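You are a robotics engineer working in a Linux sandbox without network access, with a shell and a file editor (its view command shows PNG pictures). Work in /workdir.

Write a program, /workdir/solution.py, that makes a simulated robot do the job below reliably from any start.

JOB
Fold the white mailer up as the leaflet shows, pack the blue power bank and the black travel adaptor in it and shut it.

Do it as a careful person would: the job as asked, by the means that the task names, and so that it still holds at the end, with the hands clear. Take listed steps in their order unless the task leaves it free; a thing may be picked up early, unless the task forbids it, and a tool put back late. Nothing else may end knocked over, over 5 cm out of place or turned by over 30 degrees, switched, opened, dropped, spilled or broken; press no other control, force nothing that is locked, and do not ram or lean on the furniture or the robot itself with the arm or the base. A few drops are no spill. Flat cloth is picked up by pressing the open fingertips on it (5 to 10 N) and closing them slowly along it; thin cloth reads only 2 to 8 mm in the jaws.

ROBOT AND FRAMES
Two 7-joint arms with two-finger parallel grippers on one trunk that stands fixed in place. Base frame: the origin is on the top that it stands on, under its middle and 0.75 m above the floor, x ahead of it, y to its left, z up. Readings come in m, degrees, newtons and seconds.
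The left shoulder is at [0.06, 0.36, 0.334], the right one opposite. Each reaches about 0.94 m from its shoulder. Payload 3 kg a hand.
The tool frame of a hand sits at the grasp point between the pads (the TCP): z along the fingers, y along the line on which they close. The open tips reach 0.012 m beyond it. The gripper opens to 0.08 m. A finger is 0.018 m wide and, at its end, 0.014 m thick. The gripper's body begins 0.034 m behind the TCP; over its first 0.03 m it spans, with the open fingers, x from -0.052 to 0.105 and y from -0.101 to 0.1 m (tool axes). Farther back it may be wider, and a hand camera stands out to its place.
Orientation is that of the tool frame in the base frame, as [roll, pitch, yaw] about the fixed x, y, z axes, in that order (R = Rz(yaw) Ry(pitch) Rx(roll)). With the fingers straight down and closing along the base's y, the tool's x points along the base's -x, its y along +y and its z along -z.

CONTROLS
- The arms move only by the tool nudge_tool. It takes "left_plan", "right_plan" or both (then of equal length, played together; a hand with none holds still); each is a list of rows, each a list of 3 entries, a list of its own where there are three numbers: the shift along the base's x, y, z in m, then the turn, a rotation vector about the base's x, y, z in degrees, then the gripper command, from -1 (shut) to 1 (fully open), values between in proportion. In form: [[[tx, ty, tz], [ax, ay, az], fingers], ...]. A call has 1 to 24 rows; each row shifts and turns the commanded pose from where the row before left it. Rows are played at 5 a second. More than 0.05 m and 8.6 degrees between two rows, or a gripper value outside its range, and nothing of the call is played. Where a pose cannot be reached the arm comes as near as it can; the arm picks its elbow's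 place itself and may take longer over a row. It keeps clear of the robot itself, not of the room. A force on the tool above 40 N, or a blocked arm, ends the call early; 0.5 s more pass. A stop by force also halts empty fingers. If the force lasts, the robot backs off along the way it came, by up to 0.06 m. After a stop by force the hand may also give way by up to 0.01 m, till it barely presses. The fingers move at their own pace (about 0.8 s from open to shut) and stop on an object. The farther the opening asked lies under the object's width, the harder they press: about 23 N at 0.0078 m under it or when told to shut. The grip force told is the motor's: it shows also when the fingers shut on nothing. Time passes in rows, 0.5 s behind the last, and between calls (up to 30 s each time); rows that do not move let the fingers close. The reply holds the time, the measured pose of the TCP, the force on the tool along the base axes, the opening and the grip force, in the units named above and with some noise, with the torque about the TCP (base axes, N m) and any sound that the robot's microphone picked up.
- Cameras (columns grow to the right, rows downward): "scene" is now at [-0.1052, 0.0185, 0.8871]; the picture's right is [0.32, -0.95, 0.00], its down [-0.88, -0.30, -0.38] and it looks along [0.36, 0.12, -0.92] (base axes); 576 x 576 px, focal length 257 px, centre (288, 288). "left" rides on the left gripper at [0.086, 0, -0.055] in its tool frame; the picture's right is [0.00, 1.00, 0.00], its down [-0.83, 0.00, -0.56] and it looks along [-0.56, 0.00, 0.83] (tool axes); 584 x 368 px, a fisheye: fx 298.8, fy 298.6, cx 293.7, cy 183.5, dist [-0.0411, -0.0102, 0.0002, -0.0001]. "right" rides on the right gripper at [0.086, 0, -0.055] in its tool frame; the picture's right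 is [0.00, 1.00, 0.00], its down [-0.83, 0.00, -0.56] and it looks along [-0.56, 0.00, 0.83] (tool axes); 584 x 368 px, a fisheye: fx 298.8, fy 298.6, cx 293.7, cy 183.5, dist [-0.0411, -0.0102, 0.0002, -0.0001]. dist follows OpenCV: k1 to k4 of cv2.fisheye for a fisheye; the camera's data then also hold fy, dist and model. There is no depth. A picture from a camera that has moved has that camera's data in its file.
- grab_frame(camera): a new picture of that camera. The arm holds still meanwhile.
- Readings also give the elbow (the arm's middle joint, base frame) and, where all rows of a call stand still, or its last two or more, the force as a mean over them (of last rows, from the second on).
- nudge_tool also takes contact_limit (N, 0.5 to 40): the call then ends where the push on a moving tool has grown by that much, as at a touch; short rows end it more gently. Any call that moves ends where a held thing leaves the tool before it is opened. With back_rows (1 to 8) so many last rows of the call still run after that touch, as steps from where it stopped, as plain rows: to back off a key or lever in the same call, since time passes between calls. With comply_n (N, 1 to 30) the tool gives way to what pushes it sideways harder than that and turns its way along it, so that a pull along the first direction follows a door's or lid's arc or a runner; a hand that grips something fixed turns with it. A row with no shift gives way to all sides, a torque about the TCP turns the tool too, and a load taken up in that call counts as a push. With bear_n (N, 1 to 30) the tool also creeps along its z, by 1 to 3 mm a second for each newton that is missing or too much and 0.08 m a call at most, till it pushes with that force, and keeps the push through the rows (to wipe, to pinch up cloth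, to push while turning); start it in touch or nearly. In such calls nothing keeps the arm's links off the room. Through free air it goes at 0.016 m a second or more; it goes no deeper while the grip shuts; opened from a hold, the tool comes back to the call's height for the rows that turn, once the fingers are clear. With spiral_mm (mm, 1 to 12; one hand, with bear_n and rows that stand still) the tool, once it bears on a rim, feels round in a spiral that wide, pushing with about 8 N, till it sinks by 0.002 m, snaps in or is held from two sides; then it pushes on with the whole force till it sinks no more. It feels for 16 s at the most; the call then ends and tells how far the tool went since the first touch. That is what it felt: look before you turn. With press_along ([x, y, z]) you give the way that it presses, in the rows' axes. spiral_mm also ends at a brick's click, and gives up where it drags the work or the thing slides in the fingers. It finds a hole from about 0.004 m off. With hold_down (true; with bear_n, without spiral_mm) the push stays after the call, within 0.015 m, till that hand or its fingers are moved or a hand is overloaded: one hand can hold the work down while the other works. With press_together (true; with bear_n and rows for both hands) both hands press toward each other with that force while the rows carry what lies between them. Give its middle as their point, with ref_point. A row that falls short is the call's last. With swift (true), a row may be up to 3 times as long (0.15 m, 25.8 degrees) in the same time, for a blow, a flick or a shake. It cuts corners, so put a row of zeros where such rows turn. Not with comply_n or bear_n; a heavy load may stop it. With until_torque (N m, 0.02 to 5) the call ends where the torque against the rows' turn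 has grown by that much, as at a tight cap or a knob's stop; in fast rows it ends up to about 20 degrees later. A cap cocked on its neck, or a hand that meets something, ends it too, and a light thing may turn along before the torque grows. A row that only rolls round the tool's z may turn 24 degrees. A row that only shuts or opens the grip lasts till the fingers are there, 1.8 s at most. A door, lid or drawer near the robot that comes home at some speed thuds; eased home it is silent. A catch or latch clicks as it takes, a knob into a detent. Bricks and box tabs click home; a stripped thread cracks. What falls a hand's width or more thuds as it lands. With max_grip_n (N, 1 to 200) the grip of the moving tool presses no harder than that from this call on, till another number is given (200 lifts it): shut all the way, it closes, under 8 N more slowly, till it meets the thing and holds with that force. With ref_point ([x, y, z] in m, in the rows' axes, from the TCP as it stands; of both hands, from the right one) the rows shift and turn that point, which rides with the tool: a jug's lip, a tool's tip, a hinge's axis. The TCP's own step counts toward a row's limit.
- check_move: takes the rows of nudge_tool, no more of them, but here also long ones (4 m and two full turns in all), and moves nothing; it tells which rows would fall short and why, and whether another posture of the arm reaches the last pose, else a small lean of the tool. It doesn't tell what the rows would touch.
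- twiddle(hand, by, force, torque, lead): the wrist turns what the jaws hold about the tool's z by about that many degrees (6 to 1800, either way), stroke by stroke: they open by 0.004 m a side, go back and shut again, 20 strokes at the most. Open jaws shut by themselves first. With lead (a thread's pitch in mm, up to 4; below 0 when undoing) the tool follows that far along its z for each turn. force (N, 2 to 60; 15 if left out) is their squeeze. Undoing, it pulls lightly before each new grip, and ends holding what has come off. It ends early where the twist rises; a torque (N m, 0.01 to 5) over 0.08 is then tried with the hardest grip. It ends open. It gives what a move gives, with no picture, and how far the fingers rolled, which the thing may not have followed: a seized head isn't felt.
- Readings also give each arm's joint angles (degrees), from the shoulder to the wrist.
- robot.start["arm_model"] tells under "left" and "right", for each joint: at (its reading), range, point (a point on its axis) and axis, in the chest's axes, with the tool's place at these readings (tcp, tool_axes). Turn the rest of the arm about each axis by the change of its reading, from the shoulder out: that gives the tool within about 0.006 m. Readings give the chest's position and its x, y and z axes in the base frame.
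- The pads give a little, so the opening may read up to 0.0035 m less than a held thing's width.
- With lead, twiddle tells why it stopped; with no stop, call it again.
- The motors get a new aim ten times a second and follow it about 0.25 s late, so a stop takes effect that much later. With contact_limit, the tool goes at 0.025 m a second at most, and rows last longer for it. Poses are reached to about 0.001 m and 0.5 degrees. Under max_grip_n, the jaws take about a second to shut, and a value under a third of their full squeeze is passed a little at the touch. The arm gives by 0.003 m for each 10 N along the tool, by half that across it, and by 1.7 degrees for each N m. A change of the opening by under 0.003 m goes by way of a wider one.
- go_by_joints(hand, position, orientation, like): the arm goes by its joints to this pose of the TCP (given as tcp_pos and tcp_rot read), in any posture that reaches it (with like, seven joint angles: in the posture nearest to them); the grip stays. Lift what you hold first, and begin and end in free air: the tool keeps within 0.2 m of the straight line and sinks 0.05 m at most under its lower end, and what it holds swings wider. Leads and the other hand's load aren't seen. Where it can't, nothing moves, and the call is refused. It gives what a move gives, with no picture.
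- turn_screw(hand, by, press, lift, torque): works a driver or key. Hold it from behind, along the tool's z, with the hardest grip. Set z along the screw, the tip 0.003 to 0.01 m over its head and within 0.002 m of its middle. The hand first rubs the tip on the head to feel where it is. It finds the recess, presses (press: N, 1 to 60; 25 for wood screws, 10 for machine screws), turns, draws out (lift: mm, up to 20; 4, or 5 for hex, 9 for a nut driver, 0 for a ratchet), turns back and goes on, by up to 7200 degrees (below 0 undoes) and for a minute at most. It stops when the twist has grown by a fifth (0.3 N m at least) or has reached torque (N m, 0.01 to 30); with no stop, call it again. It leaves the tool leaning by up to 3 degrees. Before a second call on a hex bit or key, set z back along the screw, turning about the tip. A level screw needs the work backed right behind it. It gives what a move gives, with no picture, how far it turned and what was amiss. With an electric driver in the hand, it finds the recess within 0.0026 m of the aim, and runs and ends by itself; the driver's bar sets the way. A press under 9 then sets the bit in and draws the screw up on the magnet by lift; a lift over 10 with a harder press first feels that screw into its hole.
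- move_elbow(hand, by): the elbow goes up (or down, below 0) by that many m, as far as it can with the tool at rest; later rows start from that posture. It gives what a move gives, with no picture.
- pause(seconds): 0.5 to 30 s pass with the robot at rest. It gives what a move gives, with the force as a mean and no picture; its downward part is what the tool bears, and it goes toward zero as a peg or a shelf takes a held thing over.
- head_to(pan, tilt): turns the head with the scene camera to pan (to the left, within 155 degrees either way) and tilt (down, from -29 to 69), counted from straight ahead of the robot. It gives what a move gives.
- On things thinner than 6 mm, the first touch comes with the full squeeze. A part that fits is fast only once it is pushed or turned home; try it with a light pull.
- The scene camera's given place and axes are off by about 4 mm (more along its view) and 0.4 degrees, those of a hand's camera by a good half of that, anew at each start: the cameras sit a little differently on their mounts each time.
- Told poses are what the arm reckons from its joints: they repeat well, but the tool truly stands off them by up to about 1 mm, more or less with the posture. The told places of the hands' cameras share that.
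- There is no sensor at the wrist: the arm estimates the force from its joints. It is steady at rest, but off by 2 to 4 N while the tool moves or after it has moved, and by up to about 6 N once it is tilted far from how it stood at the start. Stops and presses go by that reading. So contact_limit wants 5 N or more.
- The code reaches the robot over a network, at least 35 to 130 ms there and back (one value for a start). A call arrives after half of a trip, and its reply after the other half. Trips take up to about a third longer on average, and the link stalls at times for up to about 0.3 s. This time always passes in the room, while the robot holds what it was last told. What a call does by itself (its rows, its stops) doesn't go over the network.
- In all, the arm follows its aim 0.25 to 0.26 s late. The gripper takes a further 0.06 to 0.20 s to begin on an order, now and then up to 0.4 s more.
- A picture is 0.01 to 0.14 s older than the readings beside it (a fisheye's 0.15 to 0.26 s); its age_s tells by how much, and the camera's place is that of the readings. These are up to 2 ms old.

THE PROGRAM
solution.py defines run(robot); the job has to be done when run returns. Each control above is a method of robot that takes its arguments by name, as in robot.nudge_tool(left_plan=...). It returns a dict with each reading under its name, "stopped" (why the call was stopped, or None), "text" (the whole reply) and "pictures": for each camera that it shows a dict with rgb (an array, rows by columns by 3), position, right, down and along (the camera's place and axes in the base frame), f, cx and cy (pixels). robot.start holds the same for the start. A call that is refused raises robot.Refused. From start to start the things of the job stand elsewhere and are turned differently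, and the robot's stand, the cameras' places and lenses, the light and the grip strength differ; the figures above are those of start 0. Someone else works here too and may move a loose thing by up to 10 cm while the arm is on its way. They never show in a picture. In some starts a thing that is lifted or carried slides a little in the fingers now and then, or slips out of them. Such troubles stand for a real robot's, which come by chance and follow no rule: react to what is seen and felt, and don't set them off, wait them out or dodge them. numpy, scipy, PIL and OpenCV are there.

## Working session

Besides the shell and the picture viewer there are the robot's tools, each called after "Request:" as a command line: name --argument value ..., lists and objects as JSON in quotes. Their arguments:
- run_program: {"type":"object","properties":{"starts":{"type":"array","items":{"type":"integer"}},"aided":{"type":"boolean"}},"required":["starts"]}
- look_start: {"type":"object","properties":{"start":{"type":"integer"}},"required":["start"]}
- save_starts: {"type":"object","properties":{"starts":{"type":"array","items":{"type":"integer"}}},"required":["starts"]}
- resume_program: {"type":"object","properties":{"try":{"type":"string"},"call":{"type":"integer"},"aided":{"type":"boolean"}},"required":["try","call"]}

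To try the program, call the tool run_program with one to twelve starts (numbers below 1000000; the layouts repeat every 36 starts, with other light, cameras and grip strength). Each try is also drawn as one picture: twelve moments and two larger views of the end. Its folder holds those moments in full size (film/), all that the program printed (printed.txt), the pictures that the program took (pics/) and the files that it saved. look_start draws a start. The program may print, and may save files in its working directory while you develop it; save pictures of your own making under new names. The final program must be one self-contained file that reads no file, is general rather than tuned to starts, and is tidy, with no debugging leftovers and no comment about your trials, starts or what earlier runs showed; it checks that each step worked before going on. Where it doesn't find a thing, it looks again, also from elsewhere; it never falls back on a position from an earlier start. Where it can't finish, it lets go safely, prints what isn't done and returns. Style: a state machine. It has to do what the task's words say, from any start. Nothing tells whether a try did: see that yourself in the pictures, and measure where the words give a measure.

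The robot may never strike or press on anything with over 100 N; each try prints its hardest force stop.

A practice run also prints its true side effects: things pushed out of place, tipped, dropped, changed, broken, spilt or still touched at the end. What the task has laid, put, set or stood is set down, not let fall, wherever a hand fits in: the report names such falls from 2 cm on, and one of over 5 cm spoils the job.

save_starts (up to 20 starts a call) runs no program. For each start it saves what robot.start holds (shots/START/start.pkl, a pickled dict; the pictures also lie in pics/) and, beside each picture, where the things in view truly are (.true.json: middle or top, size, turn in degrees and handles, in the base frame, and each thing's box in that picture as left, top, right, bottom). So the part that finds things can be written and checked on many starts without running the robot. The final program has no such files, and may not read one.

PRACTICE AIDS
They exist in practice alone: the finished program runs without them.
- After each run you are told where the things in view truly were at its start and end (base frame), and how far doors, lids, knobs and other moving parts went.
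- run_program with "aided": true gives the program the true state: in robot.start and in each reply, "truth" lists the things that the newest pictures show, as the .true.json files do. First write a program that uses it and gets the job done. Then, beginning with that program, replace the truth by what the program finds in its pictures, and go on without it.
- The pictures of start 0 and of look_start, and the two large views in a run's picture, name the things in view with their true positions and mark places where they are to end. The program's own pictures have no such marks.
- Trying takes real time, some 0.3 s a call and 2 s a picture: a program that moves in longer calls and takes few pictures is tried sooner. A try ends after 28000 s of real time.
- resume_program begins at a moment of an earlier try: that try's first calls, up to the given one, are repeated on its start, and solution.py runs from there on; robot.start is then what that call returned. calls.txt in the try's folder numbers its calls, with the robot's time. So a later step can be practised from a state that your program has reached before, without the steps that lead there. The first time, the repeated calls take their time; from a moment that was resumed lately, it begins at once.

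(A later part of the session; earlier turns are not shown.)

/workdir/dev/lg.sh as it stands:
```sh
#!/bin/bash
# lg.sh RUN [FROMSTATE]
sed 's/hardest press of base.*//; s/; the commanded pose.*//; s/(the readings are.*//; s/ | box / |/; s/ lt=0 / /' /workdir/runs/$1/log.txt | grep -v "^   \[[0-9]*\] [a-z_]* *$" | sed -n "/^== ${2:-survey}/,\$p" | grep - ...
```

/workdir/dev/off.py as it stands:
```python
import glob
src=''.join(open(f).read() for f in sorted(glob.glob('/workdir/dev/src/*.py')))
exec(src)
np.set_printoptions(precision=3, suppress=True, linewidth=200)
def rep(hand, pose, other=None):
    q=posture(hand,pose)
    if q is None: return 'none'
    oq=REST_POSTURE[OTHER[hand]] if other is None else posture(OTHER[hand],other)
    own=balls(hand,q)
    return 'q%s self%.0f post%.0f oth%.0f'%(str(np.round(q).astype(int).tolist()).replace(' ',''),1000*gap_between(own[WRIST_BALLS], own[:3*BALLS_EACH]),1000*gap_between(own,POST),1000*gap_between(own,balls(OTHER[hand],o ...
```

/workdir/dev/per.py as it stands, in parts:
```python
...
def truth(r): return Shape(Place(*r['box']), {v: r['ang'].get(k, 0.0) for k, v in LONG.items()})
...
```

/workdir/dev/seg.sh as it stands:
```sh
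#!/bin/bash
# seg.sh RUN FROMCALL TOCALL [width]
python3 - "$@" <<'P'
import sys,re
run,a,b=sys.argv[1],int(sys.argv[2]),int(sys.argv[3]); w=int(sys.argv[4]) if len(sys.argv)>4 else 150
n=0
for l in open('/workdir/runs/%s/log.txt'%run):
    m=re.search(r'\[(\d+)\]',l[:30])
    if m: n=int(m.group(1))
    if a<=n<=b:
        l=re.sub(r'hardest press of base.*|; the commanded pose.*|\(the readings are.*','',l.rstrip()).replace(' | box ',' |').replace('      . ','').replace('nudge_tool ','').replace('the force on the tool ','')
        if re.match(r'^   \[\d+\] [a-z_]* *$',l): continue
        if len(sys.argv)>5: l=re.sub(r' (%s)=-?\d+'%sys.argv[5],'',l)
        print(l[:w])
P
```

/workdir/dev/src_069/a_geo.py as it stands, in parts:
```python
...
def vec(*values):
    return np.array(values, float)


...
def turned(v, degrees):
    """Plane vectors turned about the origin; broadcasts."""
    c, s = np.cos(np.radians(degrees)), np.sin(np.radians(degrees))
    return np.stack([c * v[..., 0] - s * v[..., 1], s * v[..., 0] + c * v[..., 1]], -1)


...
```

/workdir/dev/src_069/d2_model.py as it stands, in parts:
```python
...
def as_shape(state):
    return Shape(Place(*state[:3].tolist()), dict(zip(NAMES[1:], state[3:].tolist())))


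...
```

```bash
cd /workdir; dev/seg.sh 077_start89 460 538 230; echo; dev/seg.sh 077_start86 455 505 200 | sed -n 1,50p
```

```text
[460]   roll_side t=852 |297,75,-87 B=90 F=90 lbe=88 lfe=88 lw=86 rbe=90 rfe=90 ri=9 ro=90 rt=98 rw=87
[461] t=854 | l [295,166,72] F[-1,0,15] g0 | r [305,5,46] F[0,0,0] g48 |297,75,-87 B=90 F=90 lbe=88 lfe=88 lw=86 rbe=90 rfe=90 ri=38 ro=90 rt=99 rw=87
[462] t=855 | l [295,166,72] F[-1,0,16] g0 | r [305,1,46] F[0,0,1] g40 |297,75,-87 B=91 F=90 lbe=88 lfe=88 lw=86 rbe=90 rfe=90 ri=44 ro=90 rt=99 rw=87
[463] t=857 | l [295,166,72] F[-1,-1,16] g0 | r [305,-3,46] F[-1,2,-1] g36 |297,75,-87 B=91 F=90 lbe=88 lfe=88 lw=86 rbe=90 rfe=90 ri=50 ro=90 rt=99 rw=87
   [464] stopped in row 3 (right hand): the held thing left the tool
[466] t=862 | l [296,166,72] F[2,-2,17] g0 | r [305,-7,44] F[0,2,2] g24 |298,76,-87 B=91 F=91 lbe=88 lfe=88 lw=86 rbe=90 rfe=90 ri=65 ro=89 rt=98 rw=87
[467] t=863 | l [296,166,72] F[2,-2,17] g0 | r [304,-8,45] F[0,4,-1] g23 |297,75,-88 B=91 F=91 lbe=87 lfe=87 lw=86 rbe=90 rfe=90 ri=66 ro=89 rt=97 rw=87
[468] t=864 | l [296,166,72] F[1,-1,18] g0 | r [304,-10,48] F[0,5,0] g20 |297,74,-87 tilt(1, 0.003) B=91 F=91 lbe=86 lfe=86 lw=86 rbe=90 rfe=90 ri=76 ro=89 rt=89 rw=87
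[469] t=866 | l [296,166,72] F[0,0,19] g0 | r [305,-12,49] F[-1,4,-1] g17 |297,73,-87 tilt(1, 0.003) B=91 F=91 lbe=85 lfe=85 lw=86 rbe=90 rfe=90 ri=89 ro=89 rt=80 rw=87
[470] t=868 | l [295,166,72] F[0,1,19] g0 | r [305,-14,50] F[0,-2,0] g13 |297,73,-87 tilt(1, 0.003) B=91 F=91 lbe=84 lfe=85 lw=86 rbe=90 rfe=90 ri=103 ro=90 rt=71 rw=87
[471] t=869 | l [296,166,72] F[0,-1,18] g0 | r [305,-13,51] F[1,0,-1] g16 |297,73,-87 B=91 F=91 lbe=84 lfe=85 lw=86 rbe=90 rfe=90 ri=94 ro=89 rt=77 rw=87
[472] t=871 | l [296,166,72] F[0,-1,18] g0 | r [305,-13,51] F[-1,-3,0] g16 |297,73,-87 tilt(1, 0.002) B=91 F=91 lbe=84 lfe=84 lw=86 rbe=90 rfe=90 ri=96 ro=90 rt=75 rw=87
[478] t=879 | l [295,167,72] F[1,2,16] g0 | r [304,-13,50] F[-1,3,-3] g15 |297,73,-88 tilt(2, 0.005) B=91 F=91 lbe=84 lfe=85 lo=2 lw=86 rbe=90 rfe=90 ri=98 ro=89 rt=74 rw=87
[479] t=880 | l [295,167,72] F[0,2,16] g0 | r [304,-13,50] F[0,-2,-1] g14 |297,73,-88 tilt(2, 0.005) B=91 F=91 lbe=85 lfe=86 lo=2 lw=86 rbe=90 rfe=90 ri=101 ro=90 rt=72 rw=87
[485] t=888 | l [295,166,72] F[0,1,16] g0 | r [305,-13,50] F[1,0,-1] g16 |297,73,-88 tilt(1, 0.003) B=91 F=91 lbe=83 lfe=84 lw=86 rbe=90 rfe=90 ri=94 ro=89 rt=77 rw=87
[486] t=890 | l [295,167,72] F[0,1,16] g0 | r [305,-13,51] F[0,-3,0] g14 |297,73,-87 tilt(1, 0.003) B=91 F=91 lbe=83 lfe=84 lw=86 rbe=90 rfe=90 ri=101 ro=90 rt=72 rw=87
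   [490] stopped in row 2 (right hand): passed its limit at 40 N 
[492] t=898 | l [296,166,72] F[1,1,13] g0 | r [305,-14,52] F[1,1,-2] g16 |297,72,-87 tilt(2, 0.005) B=90 F=90 lbe=81 lfe=84 lo=2 lw=86 rbe=90 rfe=90 ri=96 ro=89 rt=76 rw=87
[493] t=900 | l [296,166,72] F[1,1,14] g0 | r [305,-14,52] F[1,-3,0] g15 |297,72,-87 tilt(2, 0.005) B=90 F=90 lbe=82 lfe=84 lo=2 lw=86 rbe=90 rfe=90 ri=97 ro=89 rt=75 rw=87
[500] t=908 | l [296,166,72] F[1,0,15] g0 | r [305,-12,200] F[1,-1,-2] g31 |297,71,-87 tilt(2, 0.005) B=90 F=90 L=-80 lbe=82 lfe=84 lo=2 lw=86 rbe=88 ri=58 rt=56 rw=87
[500]   squeeze_side t=908 |297,71,-87 tilt(2, 0.005) B=90 F=90 L=-80 lbe=82 lfe=84 lo=2 lw=86 rbe=88 ri=58 rt=56 rw=87
== right_side [501] t=910
[508] SHAPE3 0.90 err 0.3,0.2,-0.1 rfe-5 t=917 |297,71,-87 B=70 F=80 L=-80 T=59 lbe=78 lfe=81 lw=86 rbe=88 rfe=85 ri=57 ro=50 rt=55 rw=87
[513] t=925 | l [296,164,94] F[2,-2,-2] g44 |297,71,-87 B=70 F=80 L=-80 lbe=78 lfe=81 lw=86 rbe=88 rfe=85 ri=57
[514] t=927 | l [297,163,86] F[-1,-1,8] g44 |297,71,-87 B=70 F=80 L=-80 lbe=78 lfe=81 lw=86 rbe=88 rfe=85 ri=57
[515] t=928 | l [296,163,83] F[-2,-1,7] g35 |297,71,-87 B=74 F=79 L=-80 lbe=77 lfe=80 lw=86 rbe=88 rfe=85 ri=57
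[516] t=930 | l [294,163,80] F[-2,0,5] g28 |298,71,-87 B=79 F=79 L=-80 lbe=75 lfe=80 lw=86 rbe=88 rfe=85 ri=57
[517] t=931 | l [294,164,76] F[-2,0,2] g20 |302,71,-86 B=86 F=79 L=-80 lbe=74 lfe=79 lw=86 rbe=88 rfe=85 ri=57
[518] t=932 | l [294,163,73] F[1,0,2] g12 |304,71,-87 B=87 F=79 L=-80 lbe=74 lfe=79 lw=86 rbe=88 rfe=85 ri=57
[519] t=933 | l [294,163,70] F[1,1,0] g7 |305,71,-87 tilt(9, 0.008) B=67 F=79 L=-80 lbe=74 lfe=76 lw=86 rbe=88 rfe=85 ri=57
[520] t=934 | l [294,164,69] F[1,1,-2] g0 |305,71,-87 tilt(10, 0.01) B=66 F=79 L=-80 lbe=74 lfe=75 lw=86 rbe=88 rfe=85 ri=57
[520]   gather_ears t=934 |305,71,-87 tilt(10, 0.01) B=66 F=79 L=-80 lbe=74 lfe=75 lw=86 rbe=88 rfe=85 ri=57
[524] SHAPE2 0.64 err 8.1,2.4,0.6 B+27 L-5 lfe+5 rfe-5 PERR t=938 |305,71,-87 tilt(11, 0.01) B=66 F=78 L=-80 T=59 lbe=74 lfe=75 lw=86 rbe=88 rfe=85 ri=57 ro=50 rt=55 rw=87
[526] t=942 | l [294,164,69] F[0,0,-1] g0 | r [326,-70,101] F[0,2,-2] g70 |305,71,-87 tilt(12, 0.011) B=66 F=78 lbe=74 lfe=73 rbe=88 rfe=85 ri=57 ro=50 rt=55 rw=87
[527] t=944 | l [294,164,69] F[-1,0,-1] g0 | r [324,-47,71] F[-6,1,25] g73 |315,75,-83 B=66 F=78 lbe=74 lfe=73 rbe=105 rfe=94 ri=56 ro=58 rt=55 rw=87
[528] t=945 | l [294,164,69] F[0,0,-1] g0 | r [324,-38,73] F[0,-1,1] g70 |316,77,-83 B=67 F=78 lbe=74 lfe=73 rbe=114 rfe=103 ri=56 ro=62 rt=55 rw=87
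[529] t=946 | l [294,164,69] F[0,0,-1] g0 | r [324,-31,78] F[-1,2,-1] g63 |316,79,-84 tilt(1, 0.002) B=67 F=78 lbe=74 lfe=73 rbe=101 rfe=87 ri=56 ro=57 rt=55 rw=87
[530] t=947 | l [294,164,69] F[0,0,-1] g0 | r [324,-24,82] F[0,1,-1] g56 |314,87,-85 tilt(4, 0.004) B=67 F=78 lbe=74 lfe=73 rbe=99 rfe=85 ri=57 ro=58 rt=54 rw=87
[531] t=948 | l [294,163,69] F[1,0,-1] g0 | r [323,-16,84] F[0,2,0] g48 |313,97,-85 tilt(6, 0.006) B=67 F=78 lbe=74 lfe=73 rbe=98 rfe=85 ri=57 ro=60 rt=53 rw=87
[532] t=950 | l [294,163,69] F[0,-2,-1] g0 | r [322,9,90] F[-6,6,32] g50 |318,109,-84 B=69 F=78 lbe=74 lfe=73 rbe=118 rfe=100 ri=60 ro=69 rt=50 rw=87
[532]   catch_side t=950 |318,109,-84 B=69 F=78 lbe=74 lfe=73 rbe=118 rfe=100 ri=60 ro=69 rt=50 rw=87
   [533] stopped in row 2 (right hand): passed its limit at 48 N 
   [535] stopped in row 9 (right hand): passed its limit at 42 N 
   [537] stopped in row 18 (right hand): passed its limit at 43 N 
[538] t=960 | l [294,163,69] F[2,-1,0] g0 | r [323,14,90] F[0,0,1] g51 |323,102,-84 tilt(3, 0.003) B=67 F=79 lbe=74 lfe=73 rbe=93 rfe=85 ri=60 ro=54 rt=51 rw=86
[538] TROUBLE a move was stopped or fell short @right_side:2255>fold_right_side:2028>fold_side:2024>squeeze_side:1976>must:2330>must:285 t=960 | l [294,163,69] F[2,-1,0] g0 q[37,2,3,172,-2,7,-28] | r [323,14,90] F[0,0,1] g51 q[94,

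   [455] stopped in row 4 (right hand): the held thing left the tool
   [457] stopped in row 5 (right hand): the held thing left the tool
[459] t=802 | l [297,166,72] F[1,2,16] g0 | r [309,-8,45] F[0,0,0] g25 |301,75,-87 B=91 F=90 lbe=88 lfe=87 lw=85 rbe=90 rfe=90 ri=63 ro=89 rt=98 rw=87
[460] t=804 | l [296,166,72] F[1,2,16] g0 | r [309,-9,46] F[-3,4,0] g22 |301,75,-87 B=91 F=90 lbe=88 lfe=87 lw=85 rbe=90 rfe=90 ri=66 ro=89 rt=97 rw=87
[461] t=805 | l [296,166,72] F[1,3,16] g0 | r [308,-10,48] F[-2,3,-2] g20 |301,74,-87 tilt(1, 0.003) B=91 F=90 lbe=88 lfe=87 lw=85 rbe=90 rfe=90 ri=76 ro=89 rt=89 rw=87
[462] t=807 | l [296,166,72] F[1,3,18] g0 | r [308,-12,49] F[-2,1,-1] g17 |300,73,-87 tilt(1, 0.003) B=91 F=90 lbe=87 lfe=86 lw=85 rbe=90 rfe=90 ri=87 ro=89 rt=82 rw=87
[463] t=808 | l [296,166,72] F[1,2,18] g0 | r [308,-13,51] F[-1,3,-2] g16 |300,73,-87 tilt(1, 0.004) B=91 F=90 lbe=87 lfe=86 lo=2 lw=85 rbe=90 rfe=90 ri=91 ro=89 rt=79 rw=87
[464] t=810 | l [296,166,72] F[1,2,18] g0 | r [308,-14,51] F[0,-1,-2] g16 |300,73,-87 tilt(1, 0.004) B=91 F=90 lbe=87 lfe=86 lo=2 lw=85 rbe=90 rfe=90 ri=94 ro=89 rt=77 rw=87
[465] t=811 | l [296,166,72] F[1,2,18] g0 | r [308,-14,51] F[0,-2,-1] g16 |300,73,-87 tilt(1, 0.004) B=91 F=90 lbe=87 lfe=86 lo=2 lw=85 rbe=90 rfe=90 ri=94 ro=89 rt=77 rw=87
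[471] t=818 | l [296,166,72] F[1,4,17] g0 | r [309,-14,51] F[-1,4,-5] g16 |300,72,-87 tilt(2, 0.005) B=91 F=90 lbe=87 lfe=86 lo=2 lw=85 rbe=90 rfe=90 ri=96 ro=89 rt=75 rw=87
[472] t=820 | l [296,166,72] F[0,3,17] g0 | r [309,-14,51] F[0,-2,-4] g15 |300,72,-87 tilt(2, 0.005) B=91 F=90 lbe=87 lfe=86 lo=2 lw=85 rbe=90 rfe=90 ri=98 ro=89 rt=74 rw=87
[478] t=827 | l [296,166,72] F[1,4,17] g0 | r [309,-14,50] F[-2,3,-3] g15 |300,72,-87 tilt(2, 0.005) B=91 F=90 lbe=87 lfe=86 lo=2 lw=85 rbe=90 rfe=90 ri=99 ro=89 rt=74 rw=87
[479] t=829 | l [296,166,72] F[1,3,17] g0 | r [309,-15,51] F[-2,-4,-3] g9 |300,73,-87 tilt(2, 0.005) B=91 F=90 lbe=88 lfe=87 lo=2 lw=85 rbe=90 rfe=90 ri=109 ro=90 rt=71 rw=87
   [485]  heard: click, click
[485] t=836 | l [296,166,72] F[0,1,17] g0 | r [309,-14,51] F[-1,-1,-1] g14 |300,74,-87 B=91 F=90 lbe=87 lfe=87 lw=85 rbe=90 rfe=90 ri=94 ro=90 rt=86 rw=87
[487] t=840 | l [296,166,72] F[0,0,16] g0 | r [309,-14,199] F[0,1,-2] g30 |300,74,-87 B=91 F=90 L=-79 lbe=87 lfe=87 lw=85 rbe=90 ri=94 ro=90 rt=86 rw=87
[487]   squeeze_side t=840 |300,74,-87 B=91 F=90 L=-79 lbe=87 lfe=87 lw=85 rbe=90 ri=94 ro=90 rt=86 rw=87
== right_side [488] t=841
[495] SHAPE3 0.86 err 0.3,-0.3,-0.2 L+6 T+6 t=849 |300,74,-87 B=91 F=90 L=-79 T=59 lbe=86 lfe=85 lw=85 rbe=90 rfe=90 ri=94 ro=90 rt=86 rw=87
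== left_side [495] t=849
[503]   take_front t=859 |301,74,-87 B=91 F=90 L=-79 lbe=86 lfe=85 lw=85 ri=94 ro=90 rt=86 rw=87
```

```bash
cd /workdir; ls runs/077_start89; head -c 1500 runs/077_start89/calls.txt; grep -n "grip_force" -r runs/077_start89/*.txt | head -3; sed -n 458,500p runs/077_start89/calls.txt | cut -c1-200
```

```text
calls.txt
clutter.pkl
film
film.png
log.txt
pics
printed.txt
records.pkl
snaps.pkl
solution.py
1 1.4 s head_to
2 2.2 s nudge_tool
3 4.8 s go_by_joints
4 8.3 s go_by_joints
5 9.4 s pause
6 9.6 s grab_frame
7 9.7 s grab_frame
8 9.8 s grab_frame
9 10.7 s nudge_tool
10 15.2 s go_by_joints
11 19.7 s go_by_joints
12 20.8 s pause
13 20.9 s grab_frame
14 21.1 s grab_frame
15 21.2 s grab_frame
16 24.4 s go_by_joints
17 27.9 s go_by_joints
18 29.5 s nudge_tool
19 30.6 s pause
20 30.7 s grab_frame
21 31.9 s nudge_tool
22 34.0 s nudge_tool
23 35.8 s nudge_tool
24 36.8 s nudge_tool
25 41.3 s nudge_tool
26 46.3 s nudge_tool
27 50.7 s nudge_tool
28 51.5 s nudge_tool
29 53.6 s nudge_tool
30 54.8 s nudge_tool
31 56.8 s nudge_tool
32 57.9 s pause
33 58.0 s grab_frame
34 62.5 s go_by_joints
35 63.6 s pause
36 63.7 s grab_frame
37 65.9 s go_by_joints
38 68.9 s nudge_tool
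39 70.5 s nudge_tool
40 74.6 s nudge_tool
41 76.4 s nudge_tool
42 78.3 s go_by_joints
43 79.4 s pause
44 79.5 s grab_frame
45 80.9 s go_by_joints
46 83.1 s nudge_tool
47 84.2 s nudge_tool
48 88.0 s nudge_tool
49 91.6 s nudge_tool
50 92.4 s nudge_tool
51 94.2 s nudge_tool
52 95.8 s go_by_joints
53 97.0 s pause
54 97.1 s grab_frame
55 100.0 s go_by_joints
56 102.2 s nudge_tool
57 103.2 s nudge_tool
58 107.0 s nudge_tool
59 110.6 s nudge_tool
60 111.4 s nudge_tool
61 113.3 s nudge_tool
62 115.9 s go_by_joints
63 117.0 s pause
64 117.1 s grab_frame
65 120.3 s go_by_joints
66 122.6 s nudge_tool
67 123.6 s nudge_tool
68 127.4 s nudge_tool
69 131.0 s nudge_tool
70 131.8 s nudge_tool
71 134.4 s nudge_tool
72 137.0 s go_by_joints
458 849.5 s nudge_tool
459 850.8 s nudge_tool
460 852.1 s nudge_tool
461 853.9 s nudge_tool
462 855.1 s nudge_tool
463 856.8 s nudge_tool
464 858.0 s nudge_tool
465 859.9 s nudge_tool
466 861.7 s nudge_tool
467 863.1 s nudge_tool
468 864.5 s nudge_tool
469 866.5 s nudge_tool
470 868.2 s nudge_tool
471 869.4 s nudge_tool
472 871.0 s nudge_tool
473 872.4 s nudge_tool
474 873.7 s nudge_tool
475 874.7 s nudge_tool
476 875.7 s nudge_tool
477 876.7 s nudge_tool
478 878.7 s nudge_tool
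479 880.3 s nudge_tool
480 881.7 s nudge_tool
481 883.0 s nudge_tool
482 884.0 s nudge_tool
483 885.0 s nudge_tool
484 886.0 s nudge_tool
485 888.0 s nudge_tool
486 889.6 s nudge_tool
487 891.0 s nudge_tool
488 892.3 s nudge_tool
489 893.3 s nudge_tool
490 894.2 s nudge_tool
491 895.6 s nudge_tool
492 898.5 s nudge_tool
493 900.1 s nudge_tool
494 901.5 s nudge_tool
495 902.7 s nudge_tool
496 903.7 s nudge_tool
497 904.7 s nudge_tool
498 905.7 s nudge_tool
499 906.7 s nudge_tool
500 908.5 s nudge_tool
```

```bash
cd /workdir; dev/seg.sh 077_start80 405 520 220
```

```text
[405] SHAPE3 0.89 err -0.4,-1.6,0.1  t=755 |290,-41,-89 B=66 F=79 L=-75 T=60 lw=88 rw=87
== left_ears [405] t=755
[421]   turn_ear t=789 |289,-42,-88 B=66 F=79 L=-75 lfe=84 lw=88 rw=87
[431]   turn_ear t=812 |288,-43,-88 B=68 F=79 L=-77 lbe=88 lfe=84 lw=88 rw=87
== left_ears [432] t=815
[439] SHAPE3 0.89 err -0.7,-1.5,0.3  t=823 |288,-42,-88 B=68 F=79 L=-77 T=60 lbe=88 lfe=84 lw=88 rw=87
== right_ears [439] t=823
[447]   take_front t=834 |288,-43,-88 B=65 F=90 L=-77 lbe=88 lfe=84
[450]   drop_front t=840 |292,76,-90 B=64 F=79 L=-78 lbe=88 lfe=84 lw=88 rw=87
== right_ears [450] t=840
[457] SHAPE3 0.87 err -0.6,-1.8,0.1  t=847 |292,76,-90 B=64 F=79 L=-78 T=60 lbe=88 lfe=84 lw=88 rw=87
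[473]   turn_ear t=881 |293,75,-90 B=64 F=79 L=-78 lbe=88 lfe=84 lw=88 rfe=86
[483]   turn_ear t=904 |291,76,-91 B=69 F=79 L=-79 lbe=88 lfe=84 lw=88 rbe=87 rfe=86 rw=87
== right_ears [484] t=906
[491] SHAPE3 0.85 err -0.2,-1.4,0.1  t=914 |291,75,-91 B=68 F=79 L=-79 T=60 lbe=88 lfe=84 lw=88 rbe=87 rfe=86 rw=87
== right_side [491] t=914
[496] t=922 | l [295,166,94] F[1,0,1] g44 |291,75,-91 B=68 F=79 L=-79 lbe=88 lfe=84 lw=88 rbe=87 rfe=86 rw=87
[497] t=924 | l [296,165,86] F[-2,-1,12] g44 |291,75,-90 B=69 F=79 L=-79 lbe=89 lfe=84 lw=88 rbe=87 rfe=86 rw=87
[498] t=925 | l [295,165,84] F[-3,0,12] g36 |293,74,-89 B=73 F=79 L=-79 lbe=87 lfe=84 lw=88 rbe=87 rfe=86 rw=87
[499] t=927 | l [294,165,83] F[0,0,14] g27 |295,74,-89 B=78 F=79 L=-79 lbe=86 lfe=85 lw=88 rbe=87 rfe=86 rw=87
[500] t=928 | l [295,165,80] F[-1,-1,16] g19 |295,74,-89 B=81 F=82 L=-80 lbe=86 lfe=87 lw=88 rbe=87 rfe=86 rw=87
[501] t=929 | l [295,165,78] F[-1,0,18] g11 |295,74,-89 B=84 F=85 L=-80 lbe=86 lfe=86 lw=88 rbe=87 rfe=86 rw=87
[502] t=930 | l [294,165,75] F[-2,0,20] g5 |295,74,-89 B=87 F=88 L=-80 lbe=87 lfe=86 lw=88 rbe=87 rfe=86 rw=87
[503] t=931 | l [294,165,73] F[-1,0,15] g0 |295,74,-89 B=90 F=90 L=-80 lbe=88 lfe=85 lw=88 rbe=87 rfe=86 rw=87
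[503]   gather_ears t=931 |295,74,-89 B=90 F=90 L=-80 lbe=88 lfe=85 lw=88 rbe=87 rfe=86 rw=87
[507] SHAPE2 0.86 err -0.5,-1.3,-0.2  t=936 |295,74,-89 B=90 F=90 L=-80 T=59 lbe=88 lfe=85 lw=88 rbe=87 rfe=86 rw=87
[508] t=938 | l [294,165,73] F[-1,-1,14] g0 | r [299,-189,16] F[1,0,0] g0 |295,74,-89 B=90 F=90 L=-80 lbe=88 lfe=85 lw=88 rbe=87 rfe=86
   [509] stopped in row 6 (right hand): passed its limit at 40 N 
[511] t=945 | l [295,165,73] F[-2,-1,16] g0 | r [300,-188,12] F[-4,-2,10] g0 |295,74,-89 B=90 F=91 L=-80 lbe=87 lfe=84 lw=88 rbe=87 rfe=86
[512] t=946 | l [295,165,73] F[-2,-1,16] g0 | r [300,-188,12] F[-1,0,1] g0 |295,74,-89 B=90 F=91 L=-80 lbe=87 lfe=84 lw=88 rbe=87 rfe=86
   [513] stopped in row 12 (right hand): changed by as much as was asked
[515] t=952 | l [294,165,71] F[2,0,15] g0 | r [299,-178,13] F[1,-4,1] g0 |297,76,-89 B=92 F=85 L=-80 lbe=88 lfe=80 lw=88 rbe=87 rfe=86
[516] t=954 | l [294,165,71] F[0,0,13] g0 | r [299,-177,26] F[2,-4,1] g0 |297,76,-89 B=92 F=79 L=-80 lbe=88 lfe=80 lw=88 rbe=87 rfe=86 ri=2 ro=3 rt=2
[517] t=957 | l [294,166,70] F[0,2,12] g0 | r [300,-175,20] F[0,-8,2] g0 |297,77,-89 B=92 F=79 L=-80 lbe=88 lfe=80 lw=88 rbe=87 rfe=86 ri=4 rt=4
[518] t=963 | l [294,166,70] F[-1,0,12] g0 | r [299,-75,143] F[0,-2,4] g0 |297,77,-89 B=92 F=79 lbe=88 lfe=80 lw=88 rbe=88 rfe=86 ri=14 ro=52 rt=22 rw=87
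[520] t=968 | l [294,166,70] F[-1,0,11] g0 | r [300,-176,193] F[0,1,-2] g0 |297,77,-89 B=92 F=79 L=-80 lbe=89 lfe=80 lw=88 rbe=88 rfe=86 rt=8 rw=87
[520]   lift_side t=968 |297,77,-89 B=92 F=79 L=-80 lbe=89 lfe=80 lw=88 rbe=88 rfe=86 rt=8 rw=87
```

```bash
cd /workdir; cat > tmp/ears.py <<'EOF'
exec(open('/workdir/dev/per.py').read())
import sys,glob
E=[]
for d in sorted(sum((glob.glob('/workdir/runs/%s_start*'%k) for k in sys.argv[1:]),[])):
    R=pickle.load(open(d+'/records.pkl','rb'))
    for r in R:
        if r['kind']=='confirm' and r['state']=='right_side' and r['views'][0]['camera']=='left':
            S=as_shape(np.array(r['before'])); T=truth(r)
            dX=turned(vec(S.place.x-T.place.x,S.place.y-T.place.y),-T.place.yaw)
            a=[(S.angles[n],T.angles[n]) for n in ('left front ear','left back ear')]
            def ex(sh,n): return -0.09-0.047*math.cos(math.radians(sh.angles[n]))
            Xt=(ex(T,'left front ear')+ex(T,'left back ear'))/2; Xs=(ex(S,'left front ear')+ex(S,'left back ear'))/2
            print(d[-7:],r['n'],'dX %.1f dY %.1f'%tuple(1000*dX),'lfe %.0f/%.0f lbe %.0f/%.0f'%(*a[0],*a[1]),'ideal X %.1f  adaptive err %.1f fixed(-93.3) err %.1f'%(1000*Xt,1000*(Xs+dX[0]-Xt),1000*(-0.0933+dX[0]-Xt)))
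EOF
python3 tmp/ears.py 072 077; cat dev/src/d4_shape.py | head -100
```

```text
start36 438 dX 0.5 dY 0.1 lfe 83/85 lbe 86/88 ideal X -93.2  adaptive err -0.5 fixed(-93.3) err 0.5
start38 493 dX -0.4 dY -0.1 lfe 83/85 lbe 86/88 ideal X -92.9  adaptive err -1.9 fixed(-93.3) err -0.8
start38 549 dX -0.5 dY 0.1 lfe 84/85 lbe 86/87 ideal X -93.2  adaptive err -1.5 fixed(-93.3) err -0.6
start40 505 dX -0.2 dY 0.4 lfe 83/85 lbe 86/87 ideal X -93.1  adaptive err -1.2 fixed(-93.3) err -0.4
start41 381 dX -0.1 dY -0.0 lfe 84/85 lbe 87/88 ideal X -92.9  adaptive err -0.8 fixed(-93.3) err -0.5
start43 480 dX -0.3 dY -0.4 lfe 84/85 lbe 86/87 ideal X -93.1  adaptive err -1.3 fixed(-93.3) err -0.5
start43 538 dX -0.2 dY -0.5 lfe 82/84 lbe 84/84 ideal X -95.1  adaptive err -0.5 fixed(-93.3) err 1.6
start45 387 dX 1.0 dY 1.0 lfe 83/85 lbe 87/88 ideal X -93.1  adaptive err 0.0 fixed(-93.3) err 0.7
start46 510 dX -0.4 dY 0.9 lfe 83/85 lbe 86/87 ideal X -93.2  adaptive err -1.5 fixed(-93.3) err -0.5
start46 614 dX -0.4 dY 1.0 lfe 82/84 lbe 82/84 ideal X -95.1  adaptive err -1.5 fixed(-93.3) err 1.4
start48 417 dX 0.2 dY 0.0 lfe 84/85 lbe 89/88 ideal X -92.9  adaptive err 0.2 fixed(-93.3) err -0.2
start48 503 dX 0.2 dY 0.1 lfe 81/82 lbe 86/85 ideal X -95.2  adaptive err 0.2 fixed(-93.3) err 2.1
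start52 452 dX 0.4 dY 0.4 lfe 84/85 lbe 87/88 ideal X -92.9  adaptive err -0.7 fixed(-93.3) err 0.0
start55 453 dX 0.9 dY -0.4 lfe 84/84 lbe 87/88 ideal X -93.3  adaptive err 0.4 fixed(-93.3) err 0.8
start57 566 dX -0.4 dY -0.2 lfe 84/85 lbe 86/87 ideal X -93.1  adaptive err -1.2 fixed(-93.3) err -0.6
start60 431 dX -0.5 dY 0.0 lfe 84/85 lbe 86/87 ideal X -93.1  adaptive err -1.5 fixed(-93.3) err -0.7
start78 423 dX -0.4 dY -0.7 lfe 84/85 lbe 87/88 ideal X -93.1  adaptive err -1.4 fixed(-93.3) err -0.7
start80 495 dX 1.7 dY -0.4 lfe 83/84 lbe 87/88 ideal X -93.1  adaptive err 1.0 fixed(-93.3) err 1.5
start80 557 dX 1.6 dY -0.9 lfe 79/80 lbe 87/88 ideal X -95.1  adaptive err 0.7 fixed(-93.3) err 3.4
start80 629 dX 1.7 dY -0.6 lfe 79/80 lbe 82/83 ideal X -96.9  adaptive err 0.9 fixed(-93.3) err 5.3
start80 689 dX 1.7 dY -0.4 lfe 79/80 lbe 78/80 ideal X -98.3  adaptive err 0.7 fixed(-93.3) err 6.7
start80 747 dX 1.9 dY -0.9 lfe 78/79 lbe 75/77 ideal X -99.8  adaptive err 0.8 fixed(-93.3) err 8.5
start80 801 dX 1.7 dY -0.5 lfe 78/79 lbe 71/73 ideal X -101.4  adaptive err 0.6 fixed(-93.3) err 9.8
start80 857 dX 2.0 dY -0.2 lfe 78/79 lbe 71/73 ideal X -101.3  adaptive err 0.9 fixed(-93.3) err 10.1
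start85 438 dX 1.1 dY 0.5 lfe 83/85 lbe 87/88 ideal X -92.9  adaptive err 0.1 fixed(-93.3) err 0.7
start86 413 dX 0.1 dY -0.1 lfe 83/85 lbe 86/88 ideal X -93.0  adaptive err -1.0 fixed(-93.3) err -0.2
start87 447 dX -1.4 dY 0.4 lfe 85/85 lbe 87/88 ideal X -93.0  adaptive err -1.9 fixed(-93.3) err -1.7
start89 424 dX -0.0 dY 0.6 lfe 84/85 lbe 87/88 ideal X -93.0  adaptive err -0.7 fixed(-93.3) err -0.4
start89 512 dX 0.1 dY 0.4 lfe 80/81 lbe 77/78 ideal X -98.8  adaptive err -0.7 fixed(-93.3) err 5.6
start90 392 dX -0.6 dY -0.3 lfe 85/85 lbe 88/87 ideal X -93.2  adaptive err -0.5 fixed(-93.3) err -0.7
start92 402 dX 0.3 dY -0.7 lfe 83/85 lbe 87/88 ideal X -93.2  adaptive err -0.6 fixed(-93.3) err 0.2
start94 431 dX -1.3 dY 1.4 lfe 84/85 lbe 86/87 ideal X -93.0  adaptive err -2.5 fixed(-93.3) err -1.6
start95 434 dX -0.6 dY 0.1 lfe 85/85 lbe 88/88 ideal X -92.8  adaptive err -0.8 fixed(-93.3) err -1.1
start97 374 dX -0.0 dY -0.4 lfe 84/85 lbe 87/88 ideal X -92.8  adaptive err -0.7 fixed(-93.3) err -0.6


# ---------------------------------------------------------------------------- finding the mailer's shape

EVERY_RIM = np.arange(len(RIMS.panel))
SIDE_PARTS = ("outer", "top", "inner")
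LOCKED = {"outer": 90, "top": 80, "inner": 99, "front ear": 90, "back ear": 90}
# The angles that a side can have: sprung back, or locked.
SIDE_OPTIONS = [(outer, min(turn, 10 + 0.4 * turn), max(0, 0.6 * turn - 10))
                for outer in range(0, 70, 5) for turn in range(0, 150, 9) if turn < 30 + 2 * outer] + [(90, 80, 99)]


def of(hand, parts):
    return [hand + " " + part for part in parts]


def merit(views, states, chosen, reach):
    found, due = support(views, states, chosen, reach)
    return found - 0.4 * due


def share_seen(views, state):
    found, due = support(views, state[None], EVERY_RIM)
    return found[0] / (due[0] + 5)


def scan_panels(views, state, sought):
    """Tries the angles that some panels can have; gives the best state and the panels that others hold fast in it."""
    state, held = state.copy(), []

    def angle(name):
        return state[ENTRY[name]]

    def put(names, angles):
        state[[ENTRY[name] for name in names]] = angles

    def scan(names, options):
        if names[0] in sought and names[0] not in held:
            states = np.tile(state, (len(options) + 1, 1))
            states[1:, [ENTRY[name] for name in names]] = np.reshape(options, (len(options), -1))
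            change = np.abs(states - state).sum(1)
            state[:] = states[(merit(views, states, branch(names[0]), 3) - np.minimum(change / 10, 1.5) - change / 100).argmax()]

    free = np.arange(0, 125, 5)
    for hand in HANDS:
        scan(of(hand, SIDE_PARTS), SIDE_OPTIONS)
        if angle(hand + " outer") > 80:
            put(of(hand, LOCKED), list(LOCKED.values()))
            put(["front", "back"], (89, 87))
            held += of(hand, LOCKED) + ["front", "back"]
    scan(["front"], free)
    scan(["back", "lid"], [(back, slope - back) for back in free[:21] for slope in range(-20, 25, 5)])
    scan(["lid"], np.arange(-20, 184 if held else 30, 3) - angle("back"))
    for hand, wall in itertools.product(HANDS, ("front", "back")):
        if angle(wall) > 45:
            scan(["%s %s ear" % (hand, wall)], free)
    if angle("back") + angle("lid") > 152:
        put(["tuck", "left wing", "right wing"], (86 + 0.9 * (182 - angle("back") - angle("lid")), 89, 89))
        held += ["tuck", "left wing", "right wing"]
    for name in ("tuck", "left wing", "right wing"):
        scan([name], free)
    return state, held


def search_place(views, state, distance, angle):
    """The state shifted and turned, by up to that much, to where its edges show best."""
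    steps = np.linspace(-distance, distance, 2 * round(distance / 0.006) + 1)
    shifts = np.array([(x, y, 0) for x in steps for y in steps])
    turns = np.linspace(-angle, angle, 2 * round(angle / 2.5) + 1)
    scores, frames = np.zeros((len(turns), len(shifts))), panel_frames(state[None])
    for view in views:
        _, across, sharp = (part[0] for part in rim_pixels(view, frames, EVERY_RIM, masked=False))
        chosen = np.flatnonzero(sharp)[::3]
        points = rim_points(view, frames, chosen)[0][0] - (state[0], state[1], 0)
        step = across[chosen] * (2 if view.camera == "scene" else 4)
        for row, turn in zip(scores, turns):
            pixels = view.project(points @ about(UP, turn).T + (shifts + (state[0], state[1], 0))[:, None])
            fall = view.sample(view.whiteness, pixels - step) - view.sample(view.whiteness, pixels + step)
            row += ((np.clip(fall / 0.3, 0, 1) - 0.3) * view.shows(pixels)).sum(1)
    turn, shift = np.unravel_index(scores.argmax(), scores.shape)
    return state + np.r_[shifts[shift, :2], turns[turn], np.zeros(len(state) - 3)]


def find_shape(views, state, sought):
    """The state that the pictures show, starting from the one expected, and the share of its edges that are seen."""
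    best = (0.0, state)
    for distance, angle in ((0, 0), (0.018, 5), (0.12, 15)):
        fit = refine(views, search_place(views, state, distance, angle), (4, 3))
        for _ in range(2):
            fit, held = scan_panels(views, fit, sought)
            fit = refine(views, fit, (4, 3, 2), [name for name in NAMES[1:] if name not in held])
        best = max(best, (share_seen(views, fit), fit), key=lambda option: option[0])
        if distance and best[0] > 0.75:
            break
    return best[::-1]


def still_there(views, state):
    """False if the mailer's edges are missing where they should be, or show much better somewhere else."""
    here, best = (refine(views, start, (5, 3, 2)) for start in (state, search_place(views, state, 0.1, 5)))
```

```bash
cd /workdir; for d in runs/072_* runs/077_* runs/069_*; do echo -n "$d: "; grep -B1 -E "^\[[0-9]+\]   (gather_ears|lift_side)" $d/log.txt | grep -E "^\[[0-9]+\]       \." | grep -oE "l \[[0-9]+,1[0-9]+,[67][0-9]\] F\[[-0-9,]+\]" | sed -E 's/l \[[0-9]+,[0-9]+,//; s/\] F\[[-0-9]+,[-0-9]+,/:/; s/\]//' | tr '\n' ' '; echo; done; dev/lg.sh 077_start80 right_side 200 | sed -n 1,60p
```

```text
runs/072_start36: 73:16 72:16 
runs/072_start38: 73:13 72:16 72:12 
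runs/072_start40: 73:15 72:19 
runs/072_start41: 73:12 73:17 
runs/072_start43: 73:15 73:17 73:14 
runs/072_start45: 73:13 73:18 
runs/072_start46: 73:12 72:15 73:13 
runs/072_start48: 73:12 72:16 72:12 
runs/072_start52: 73:13 72:15 
runs/072_start55: 73:15 72:19 
runs/072_start57: 72:14 72:16 
runs/072_start60: 72:11 72:13 
runs/077_start78: 73:14 72:14 
runs/077_start80: 73:15 70:11 73:16 68:2 68:2 69:1 68:2 69:2 
runs/077_start83: 
runs/077_start85: 73:15 72:14 
runs/077_start86: 73:14 72:16 
runs/077_start87: 73:14 72:16 
runs/077_start89: 73:14 72:16 69:-2 
runs/077_start90: 73:12 72:16 
runs/077_start92: 73:15 72:18 
runs/077_start94: 73:12 72:14 
runs/077_start95: 73:14 73:17 
runs/077_start97: 73:12 72:14 
runs/069_start36: 76:20 
runs/069_start37: 76:17 
runs/069_start39: 75:18 
runs/069_start41: 76:16 
runs/069_start45: 76:17 
runs/069_start48: 
runs/069_start52: 76:18 76:18 69:0 70:-2 69:-1 
runs/069_start55: 
runs/069_start60: 76:16 70:2 70:0 70:1 70:0 
runs/069_start62: 75:16 
runs/069_start63: 75:16 
runs/069_start65: 75:15 
[507] SHAPE2 0.86 err -0.5,-1.3,-0.2  t=936 |295,74,-89 B=90 F=90 L=-80 T=59 lbe=88 lfe=85 lw=88 rbe=87 rfe=86 rw=87
   [509] nudge_tool stopped in row 6 (right hand): the force on the tool passed its limit at 40 N 
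   [513] nudge_tool stopped in row 12 (right hand): the force on the tool changed by as much as was asked
[520]   lift_side t=968 |297,77,-89 B=92 F=79 L=-80 lbe=89 lfe=80 lw=88 rbe=88 rfe=86 rt=8 rw=87
[524] SHAPE2 0.80 err -0.8,-1.8,-0.1 F+6 T+5 rbe-5 ro-30 t=970 |297,77,-89 B=92 F=79 L=-80 T=59 lbe=89 lfe=80 lw=88 rbe=88 rfe=86 ro=52 rt=8 rw=87
   [531] nudge_tool stopped in row 15 (right hand): the force on the tool passed its limit at 43 N 
   [533] nudge_tool stopped in row 5 (right hand): the force on the tool passed its limit at 40 N 
   [536] nudge_tool stopped in row 1 (right hand): the force on the tool passed its limit at 42 N 
   [538] nudge_tool stopped in row 2 (right hand): the force on the tool passed its limit at 44 N 
   [540] nudge_tool stopped in row 4 (right hand): the force on the tool passed its limit at 42 N 
[541] TROUBLE a move was stopped or fell short @right_side:2255>fold_right_side:2028>fold_side:2023>roll_side:1951>must:2330>must:285 t=1002 | l [294,165,70] F[0,-2,8] g0 q[36,1,3,172,-2,6,-31] | r [3
[553] SHAPE3 0.82 err -0.7,-1.6,-0.1  t=1016 |298,78,-90 B=69 F=79 L=-80 T=59 lbe=88 lfe=80 lw=88 rbe=87 rfe=86 ri=12 ro=50 rt=40 rw=87
[569] SHAPE2 0.79 err 0.7,2.8,-1.3 T+6 lo-7 ro+5 t=1036 |303,75,-87 B=89 F=90 L=-80 T=59 lbe=86 lfe=81 lw=88 rbe=87 rfe=87 ri=12 ro=49 rt=40 rw=87
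[578]   roll_side t=1057 |303,75,-88 B=89 F=90 lbe=85 lfe=81 lw=88 rbe=90 rfe=90 ri=23 ro=90 rt=86 rw=87
   [580] nudge_tool stopped in row 3 (right hand): the held thing left the tool
   [587] nudge_tool stopped in row 4 (right hand): the held thing left the tool
[617]   squeeze_side t=1114 |306,77,-89 B=91 F=82 L=-80 lbe=84 lfe=80 lw=87 rfe=89 ri=82 ro=89 rt=72 rw=87
[625] SHAPE3 0.85 err -0.5,-1.6,-0.1  t=1123 |306,77,-89 B=69 F=79 L=-80 T=59 lbe=83 lfe=80 lw=87 rbe=85 rfe=86 ri=59 ro=52 rt=50 rw=87
[641] SHAPE2 0.79 err -2.0,-3.5,-0.2 B+18 L-8 t=1144 |315,78,-89 B=69 F=79 L=-81 T=59 lbe=80 lfe=80 lw=87 rbe=85 rfe=86 ri=59 ro=51 rt=50 rw=87
[649]   catch_side t=1157 |318,114,-92 B=68 F=79 L=-81 lbe=80 lfe=80 rbe=112 rfe=88 ri=62 ro=66 rt=48 rw=86
   [650] nudge_tool stopped in row 2 (right hand): the force on the tool passed its limit at 46 N 
   [652] nudge_tool stopped in row 8 (right hand): the force on the tool passed its limit at 43 N 
   [654] nudge_tool stopped in row 14 (right hand): the force on the tool passed its limit at 40 N 
[655] TROUBLE a move was stopped or fell short @right_side:2255>fold_right_side:2028>fold_side:2024>squeeze_side:1976>must:2330>must:285 t=1166 | l [304,168,68] F[-1,-1,1] g0 q[36,2,2,171,-1,7,-31] | 
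[667] SHAPE3 0.82 err -0.8,-3.9,0.1 rfe+7 t=1180 |317,112,-92 B=67 F=79 L=-81 T=59 lbe=80 lfe=80 lw=87 rbe=87 rfe=81 ri=66 ro=49 rt=46 rw=86
[685] SHAPE3 0.86 err -0.2,-1.7,0.1  t=1203 |292,77,-90 B=64 F=79 L=-80 T=59 lbe=80 lfe=80 lw=87 rbe=87 rfe=86 ri=66 ro=48 rt=47 rw=86
[701] SHAPE2 0.82 err -0.6,-0.9,-1.2 B+19 L-9 ro+5 t=1224 |303,76,-89 B=69 F=79 L=-81 T=59 lbe=77 lfe=79 lw=87 rbe=87 rfe=86 ri=66 ro=48 rt=47 rw=86
   [709] nudge_tool stopped in row 6 (right hand): the force on the tool passed its limit at 44 N 
   [710] nudge_tool stopped in row 10 (right hand): the force on the tool passed its limit at 43 N 
   [712] nudge_tool stopped in row 16 (right hand): the force on the tool passed its limit at 41 N 
[713] TROUBLE a move was stopped or fell short @right_side:2255>fold_right_side:2028>fold_side:2021>catch_side:1971>must:2330>must:285 t=1246 | l [294,167,68] F[0,-1,1] g0 q[36,2,3,172,-2,6,-31] | r [
[725] SHAPE3 0.87 err -0.3,-2.3,0.1  t=1260 |305,112,-92 B=67 F=79 L=-81 T=59 lbe=77 lfe=79 lw=87 rbe=85 rfe=86 ri=66 ro=50 rt=46 rw=86
[743] SHAPE3 0.86 err -0.6,-1.9,0.2  t=1283 |292,76,-90 B=64 F=79 L=-80 T=59 lbe=77 lfe=79 lw=87 rbe=85 rfe=86 ri=66 ro=49 rt=47 rw=86
[759] SHAPE2 0.82 err 0.6,-4.0,-0.8 B+28 L-12 PERR t=1305 |292,76,-90 B=64 F=79 L=-80 T=59 lbe=73 lfe=79 lw=87 rbe=85 rfe=86 ri=66 ro=49 rt=47 rw=86
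   [767] nudge_tool  right hand out of reach, approached as far as the arm can: row 3 (row 3: joint 1, 6 at its end (1 is at the shoulder); short by 0.002 m and 5.0 degrees)
[767] TROUBLE a move was stopped or fell short @right_side:2255>fold_right_side:2028>fold_side:2021>catch_side:1971>must:2330>must:285 t=1318 | l [293,166,69] F[0,-1,0] g0 q[36,1,4,172,-1,6,-32] | r [
[779] SHAPE3 0.86 err -0.6,-1.7,-0.1  t=1332 |295,113,-93 B=64 F=79 L=-81 T=59 lbe=73 lfe=79 lw=87 rbe=87 rfe=86 ri=62 ro=52 rt=48 rw=86
[797] SHAPE3 0.86 err -0.5,-1.7,0.0  t=1356 |293,76,-90 B=63 F=79 L=-81 T=59 lbe=73 lfe=79 lw=87 rbe=87 rfe=86 ri=62 ro=51 rt=48 rw=86
[813] SHAPE2 0.79 err 0.4,-3.7,-0.7 B+29 L-13 PERR t=1377 |293,76,-90 B=63 F=79 L=-81 T=59 lbe=73 lfe=79 lw=87 rbe=87 rfe=86 ri=62 ro=51 rt=48 rw=86
   [821] nudge_tool stopped in row 6 (right hand): the force on the tool passed its limit at 47 N 
   [822] nudge_tool stopped in row 10 (right hand): the force on the tool passed its limit at 47 N 
   [823] nudge_tool stopped in row 18 (right hand): the force on the tool passed its limit at 43 N 
[823] TROUBLE a move was stopped or fell short @right_side:2255>fold_right_side:2028>fold_side:2021>catch_side:1971>must:2330>must:285 t=1398 | l [293,167,68] F[0,-1,1] g0 q[37,1,3,172,1,7,-33] | r [2
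[835] SHAPE3 0.87 err -0.7,-1.9,0.1  t=1414 |295,113,-93 B=64 F=79 L=-81 T=59 lbe=73 lfe=79 lw=87 rbe=88 rfe=86 ri=66 ro=51 rt=46 rw=86
[853] SHAPE3 0.86 err -0.2,-1.6,-0.2  t=1438 |293,76,-90 B=63 F=79 L=-81 T=59 lbe=73 lfe=79 lw=87 rbe=87 rfe=86 ri=65 ro=50 rt=47 rw=86
[869] SHAPE2 0.75 err 0.2,-3.6,-0.8 F+6 B+29 L-13 PERR t=1459 |293,76,-90 B=63 F=79 L=-81 T=59 lbe=73 lfe=79 lw=87 rbe=87 rfe=86 ri=65 ro=50 rt=47 rw=86
   [877] nudge_tool  right hand out of reach, approached as far as the arm can: row 3 (row 3: joint 1, 6 at its end (1 is at the shoulder); short by 0.003 m and 5.0 degrees)
[877] TROUBLE a move was stopped or fell short @right_side:2255>fold_right_side:2028>fold_side:2021>catch_side:1971>must:2330>must:285 t=1472 | l [294,166,69] F[0,-2,0] g0 q[36,2,3,172,-1,7,-32] | r [
[889] SHAPE3 0.87 err -0.2,-1.8,0.3 rfe+5 t=1486 |296,114,-94 B=63 F=79 L=-81 T=59 lbe=73 lfe=79 lw=87 rbe=87 rfe=86 ri=62 ro=52 rt=48 rw=86
[902] end t=1507 | l [420,360,260] F[0,0,0] g80 | r [420,-361,260] F[0,0,1] g30 |293,75,-90 B=62 L=-80 T=59 lbe=73 lfe=79 lw=87 ri=62 rt=48 rw=86
```

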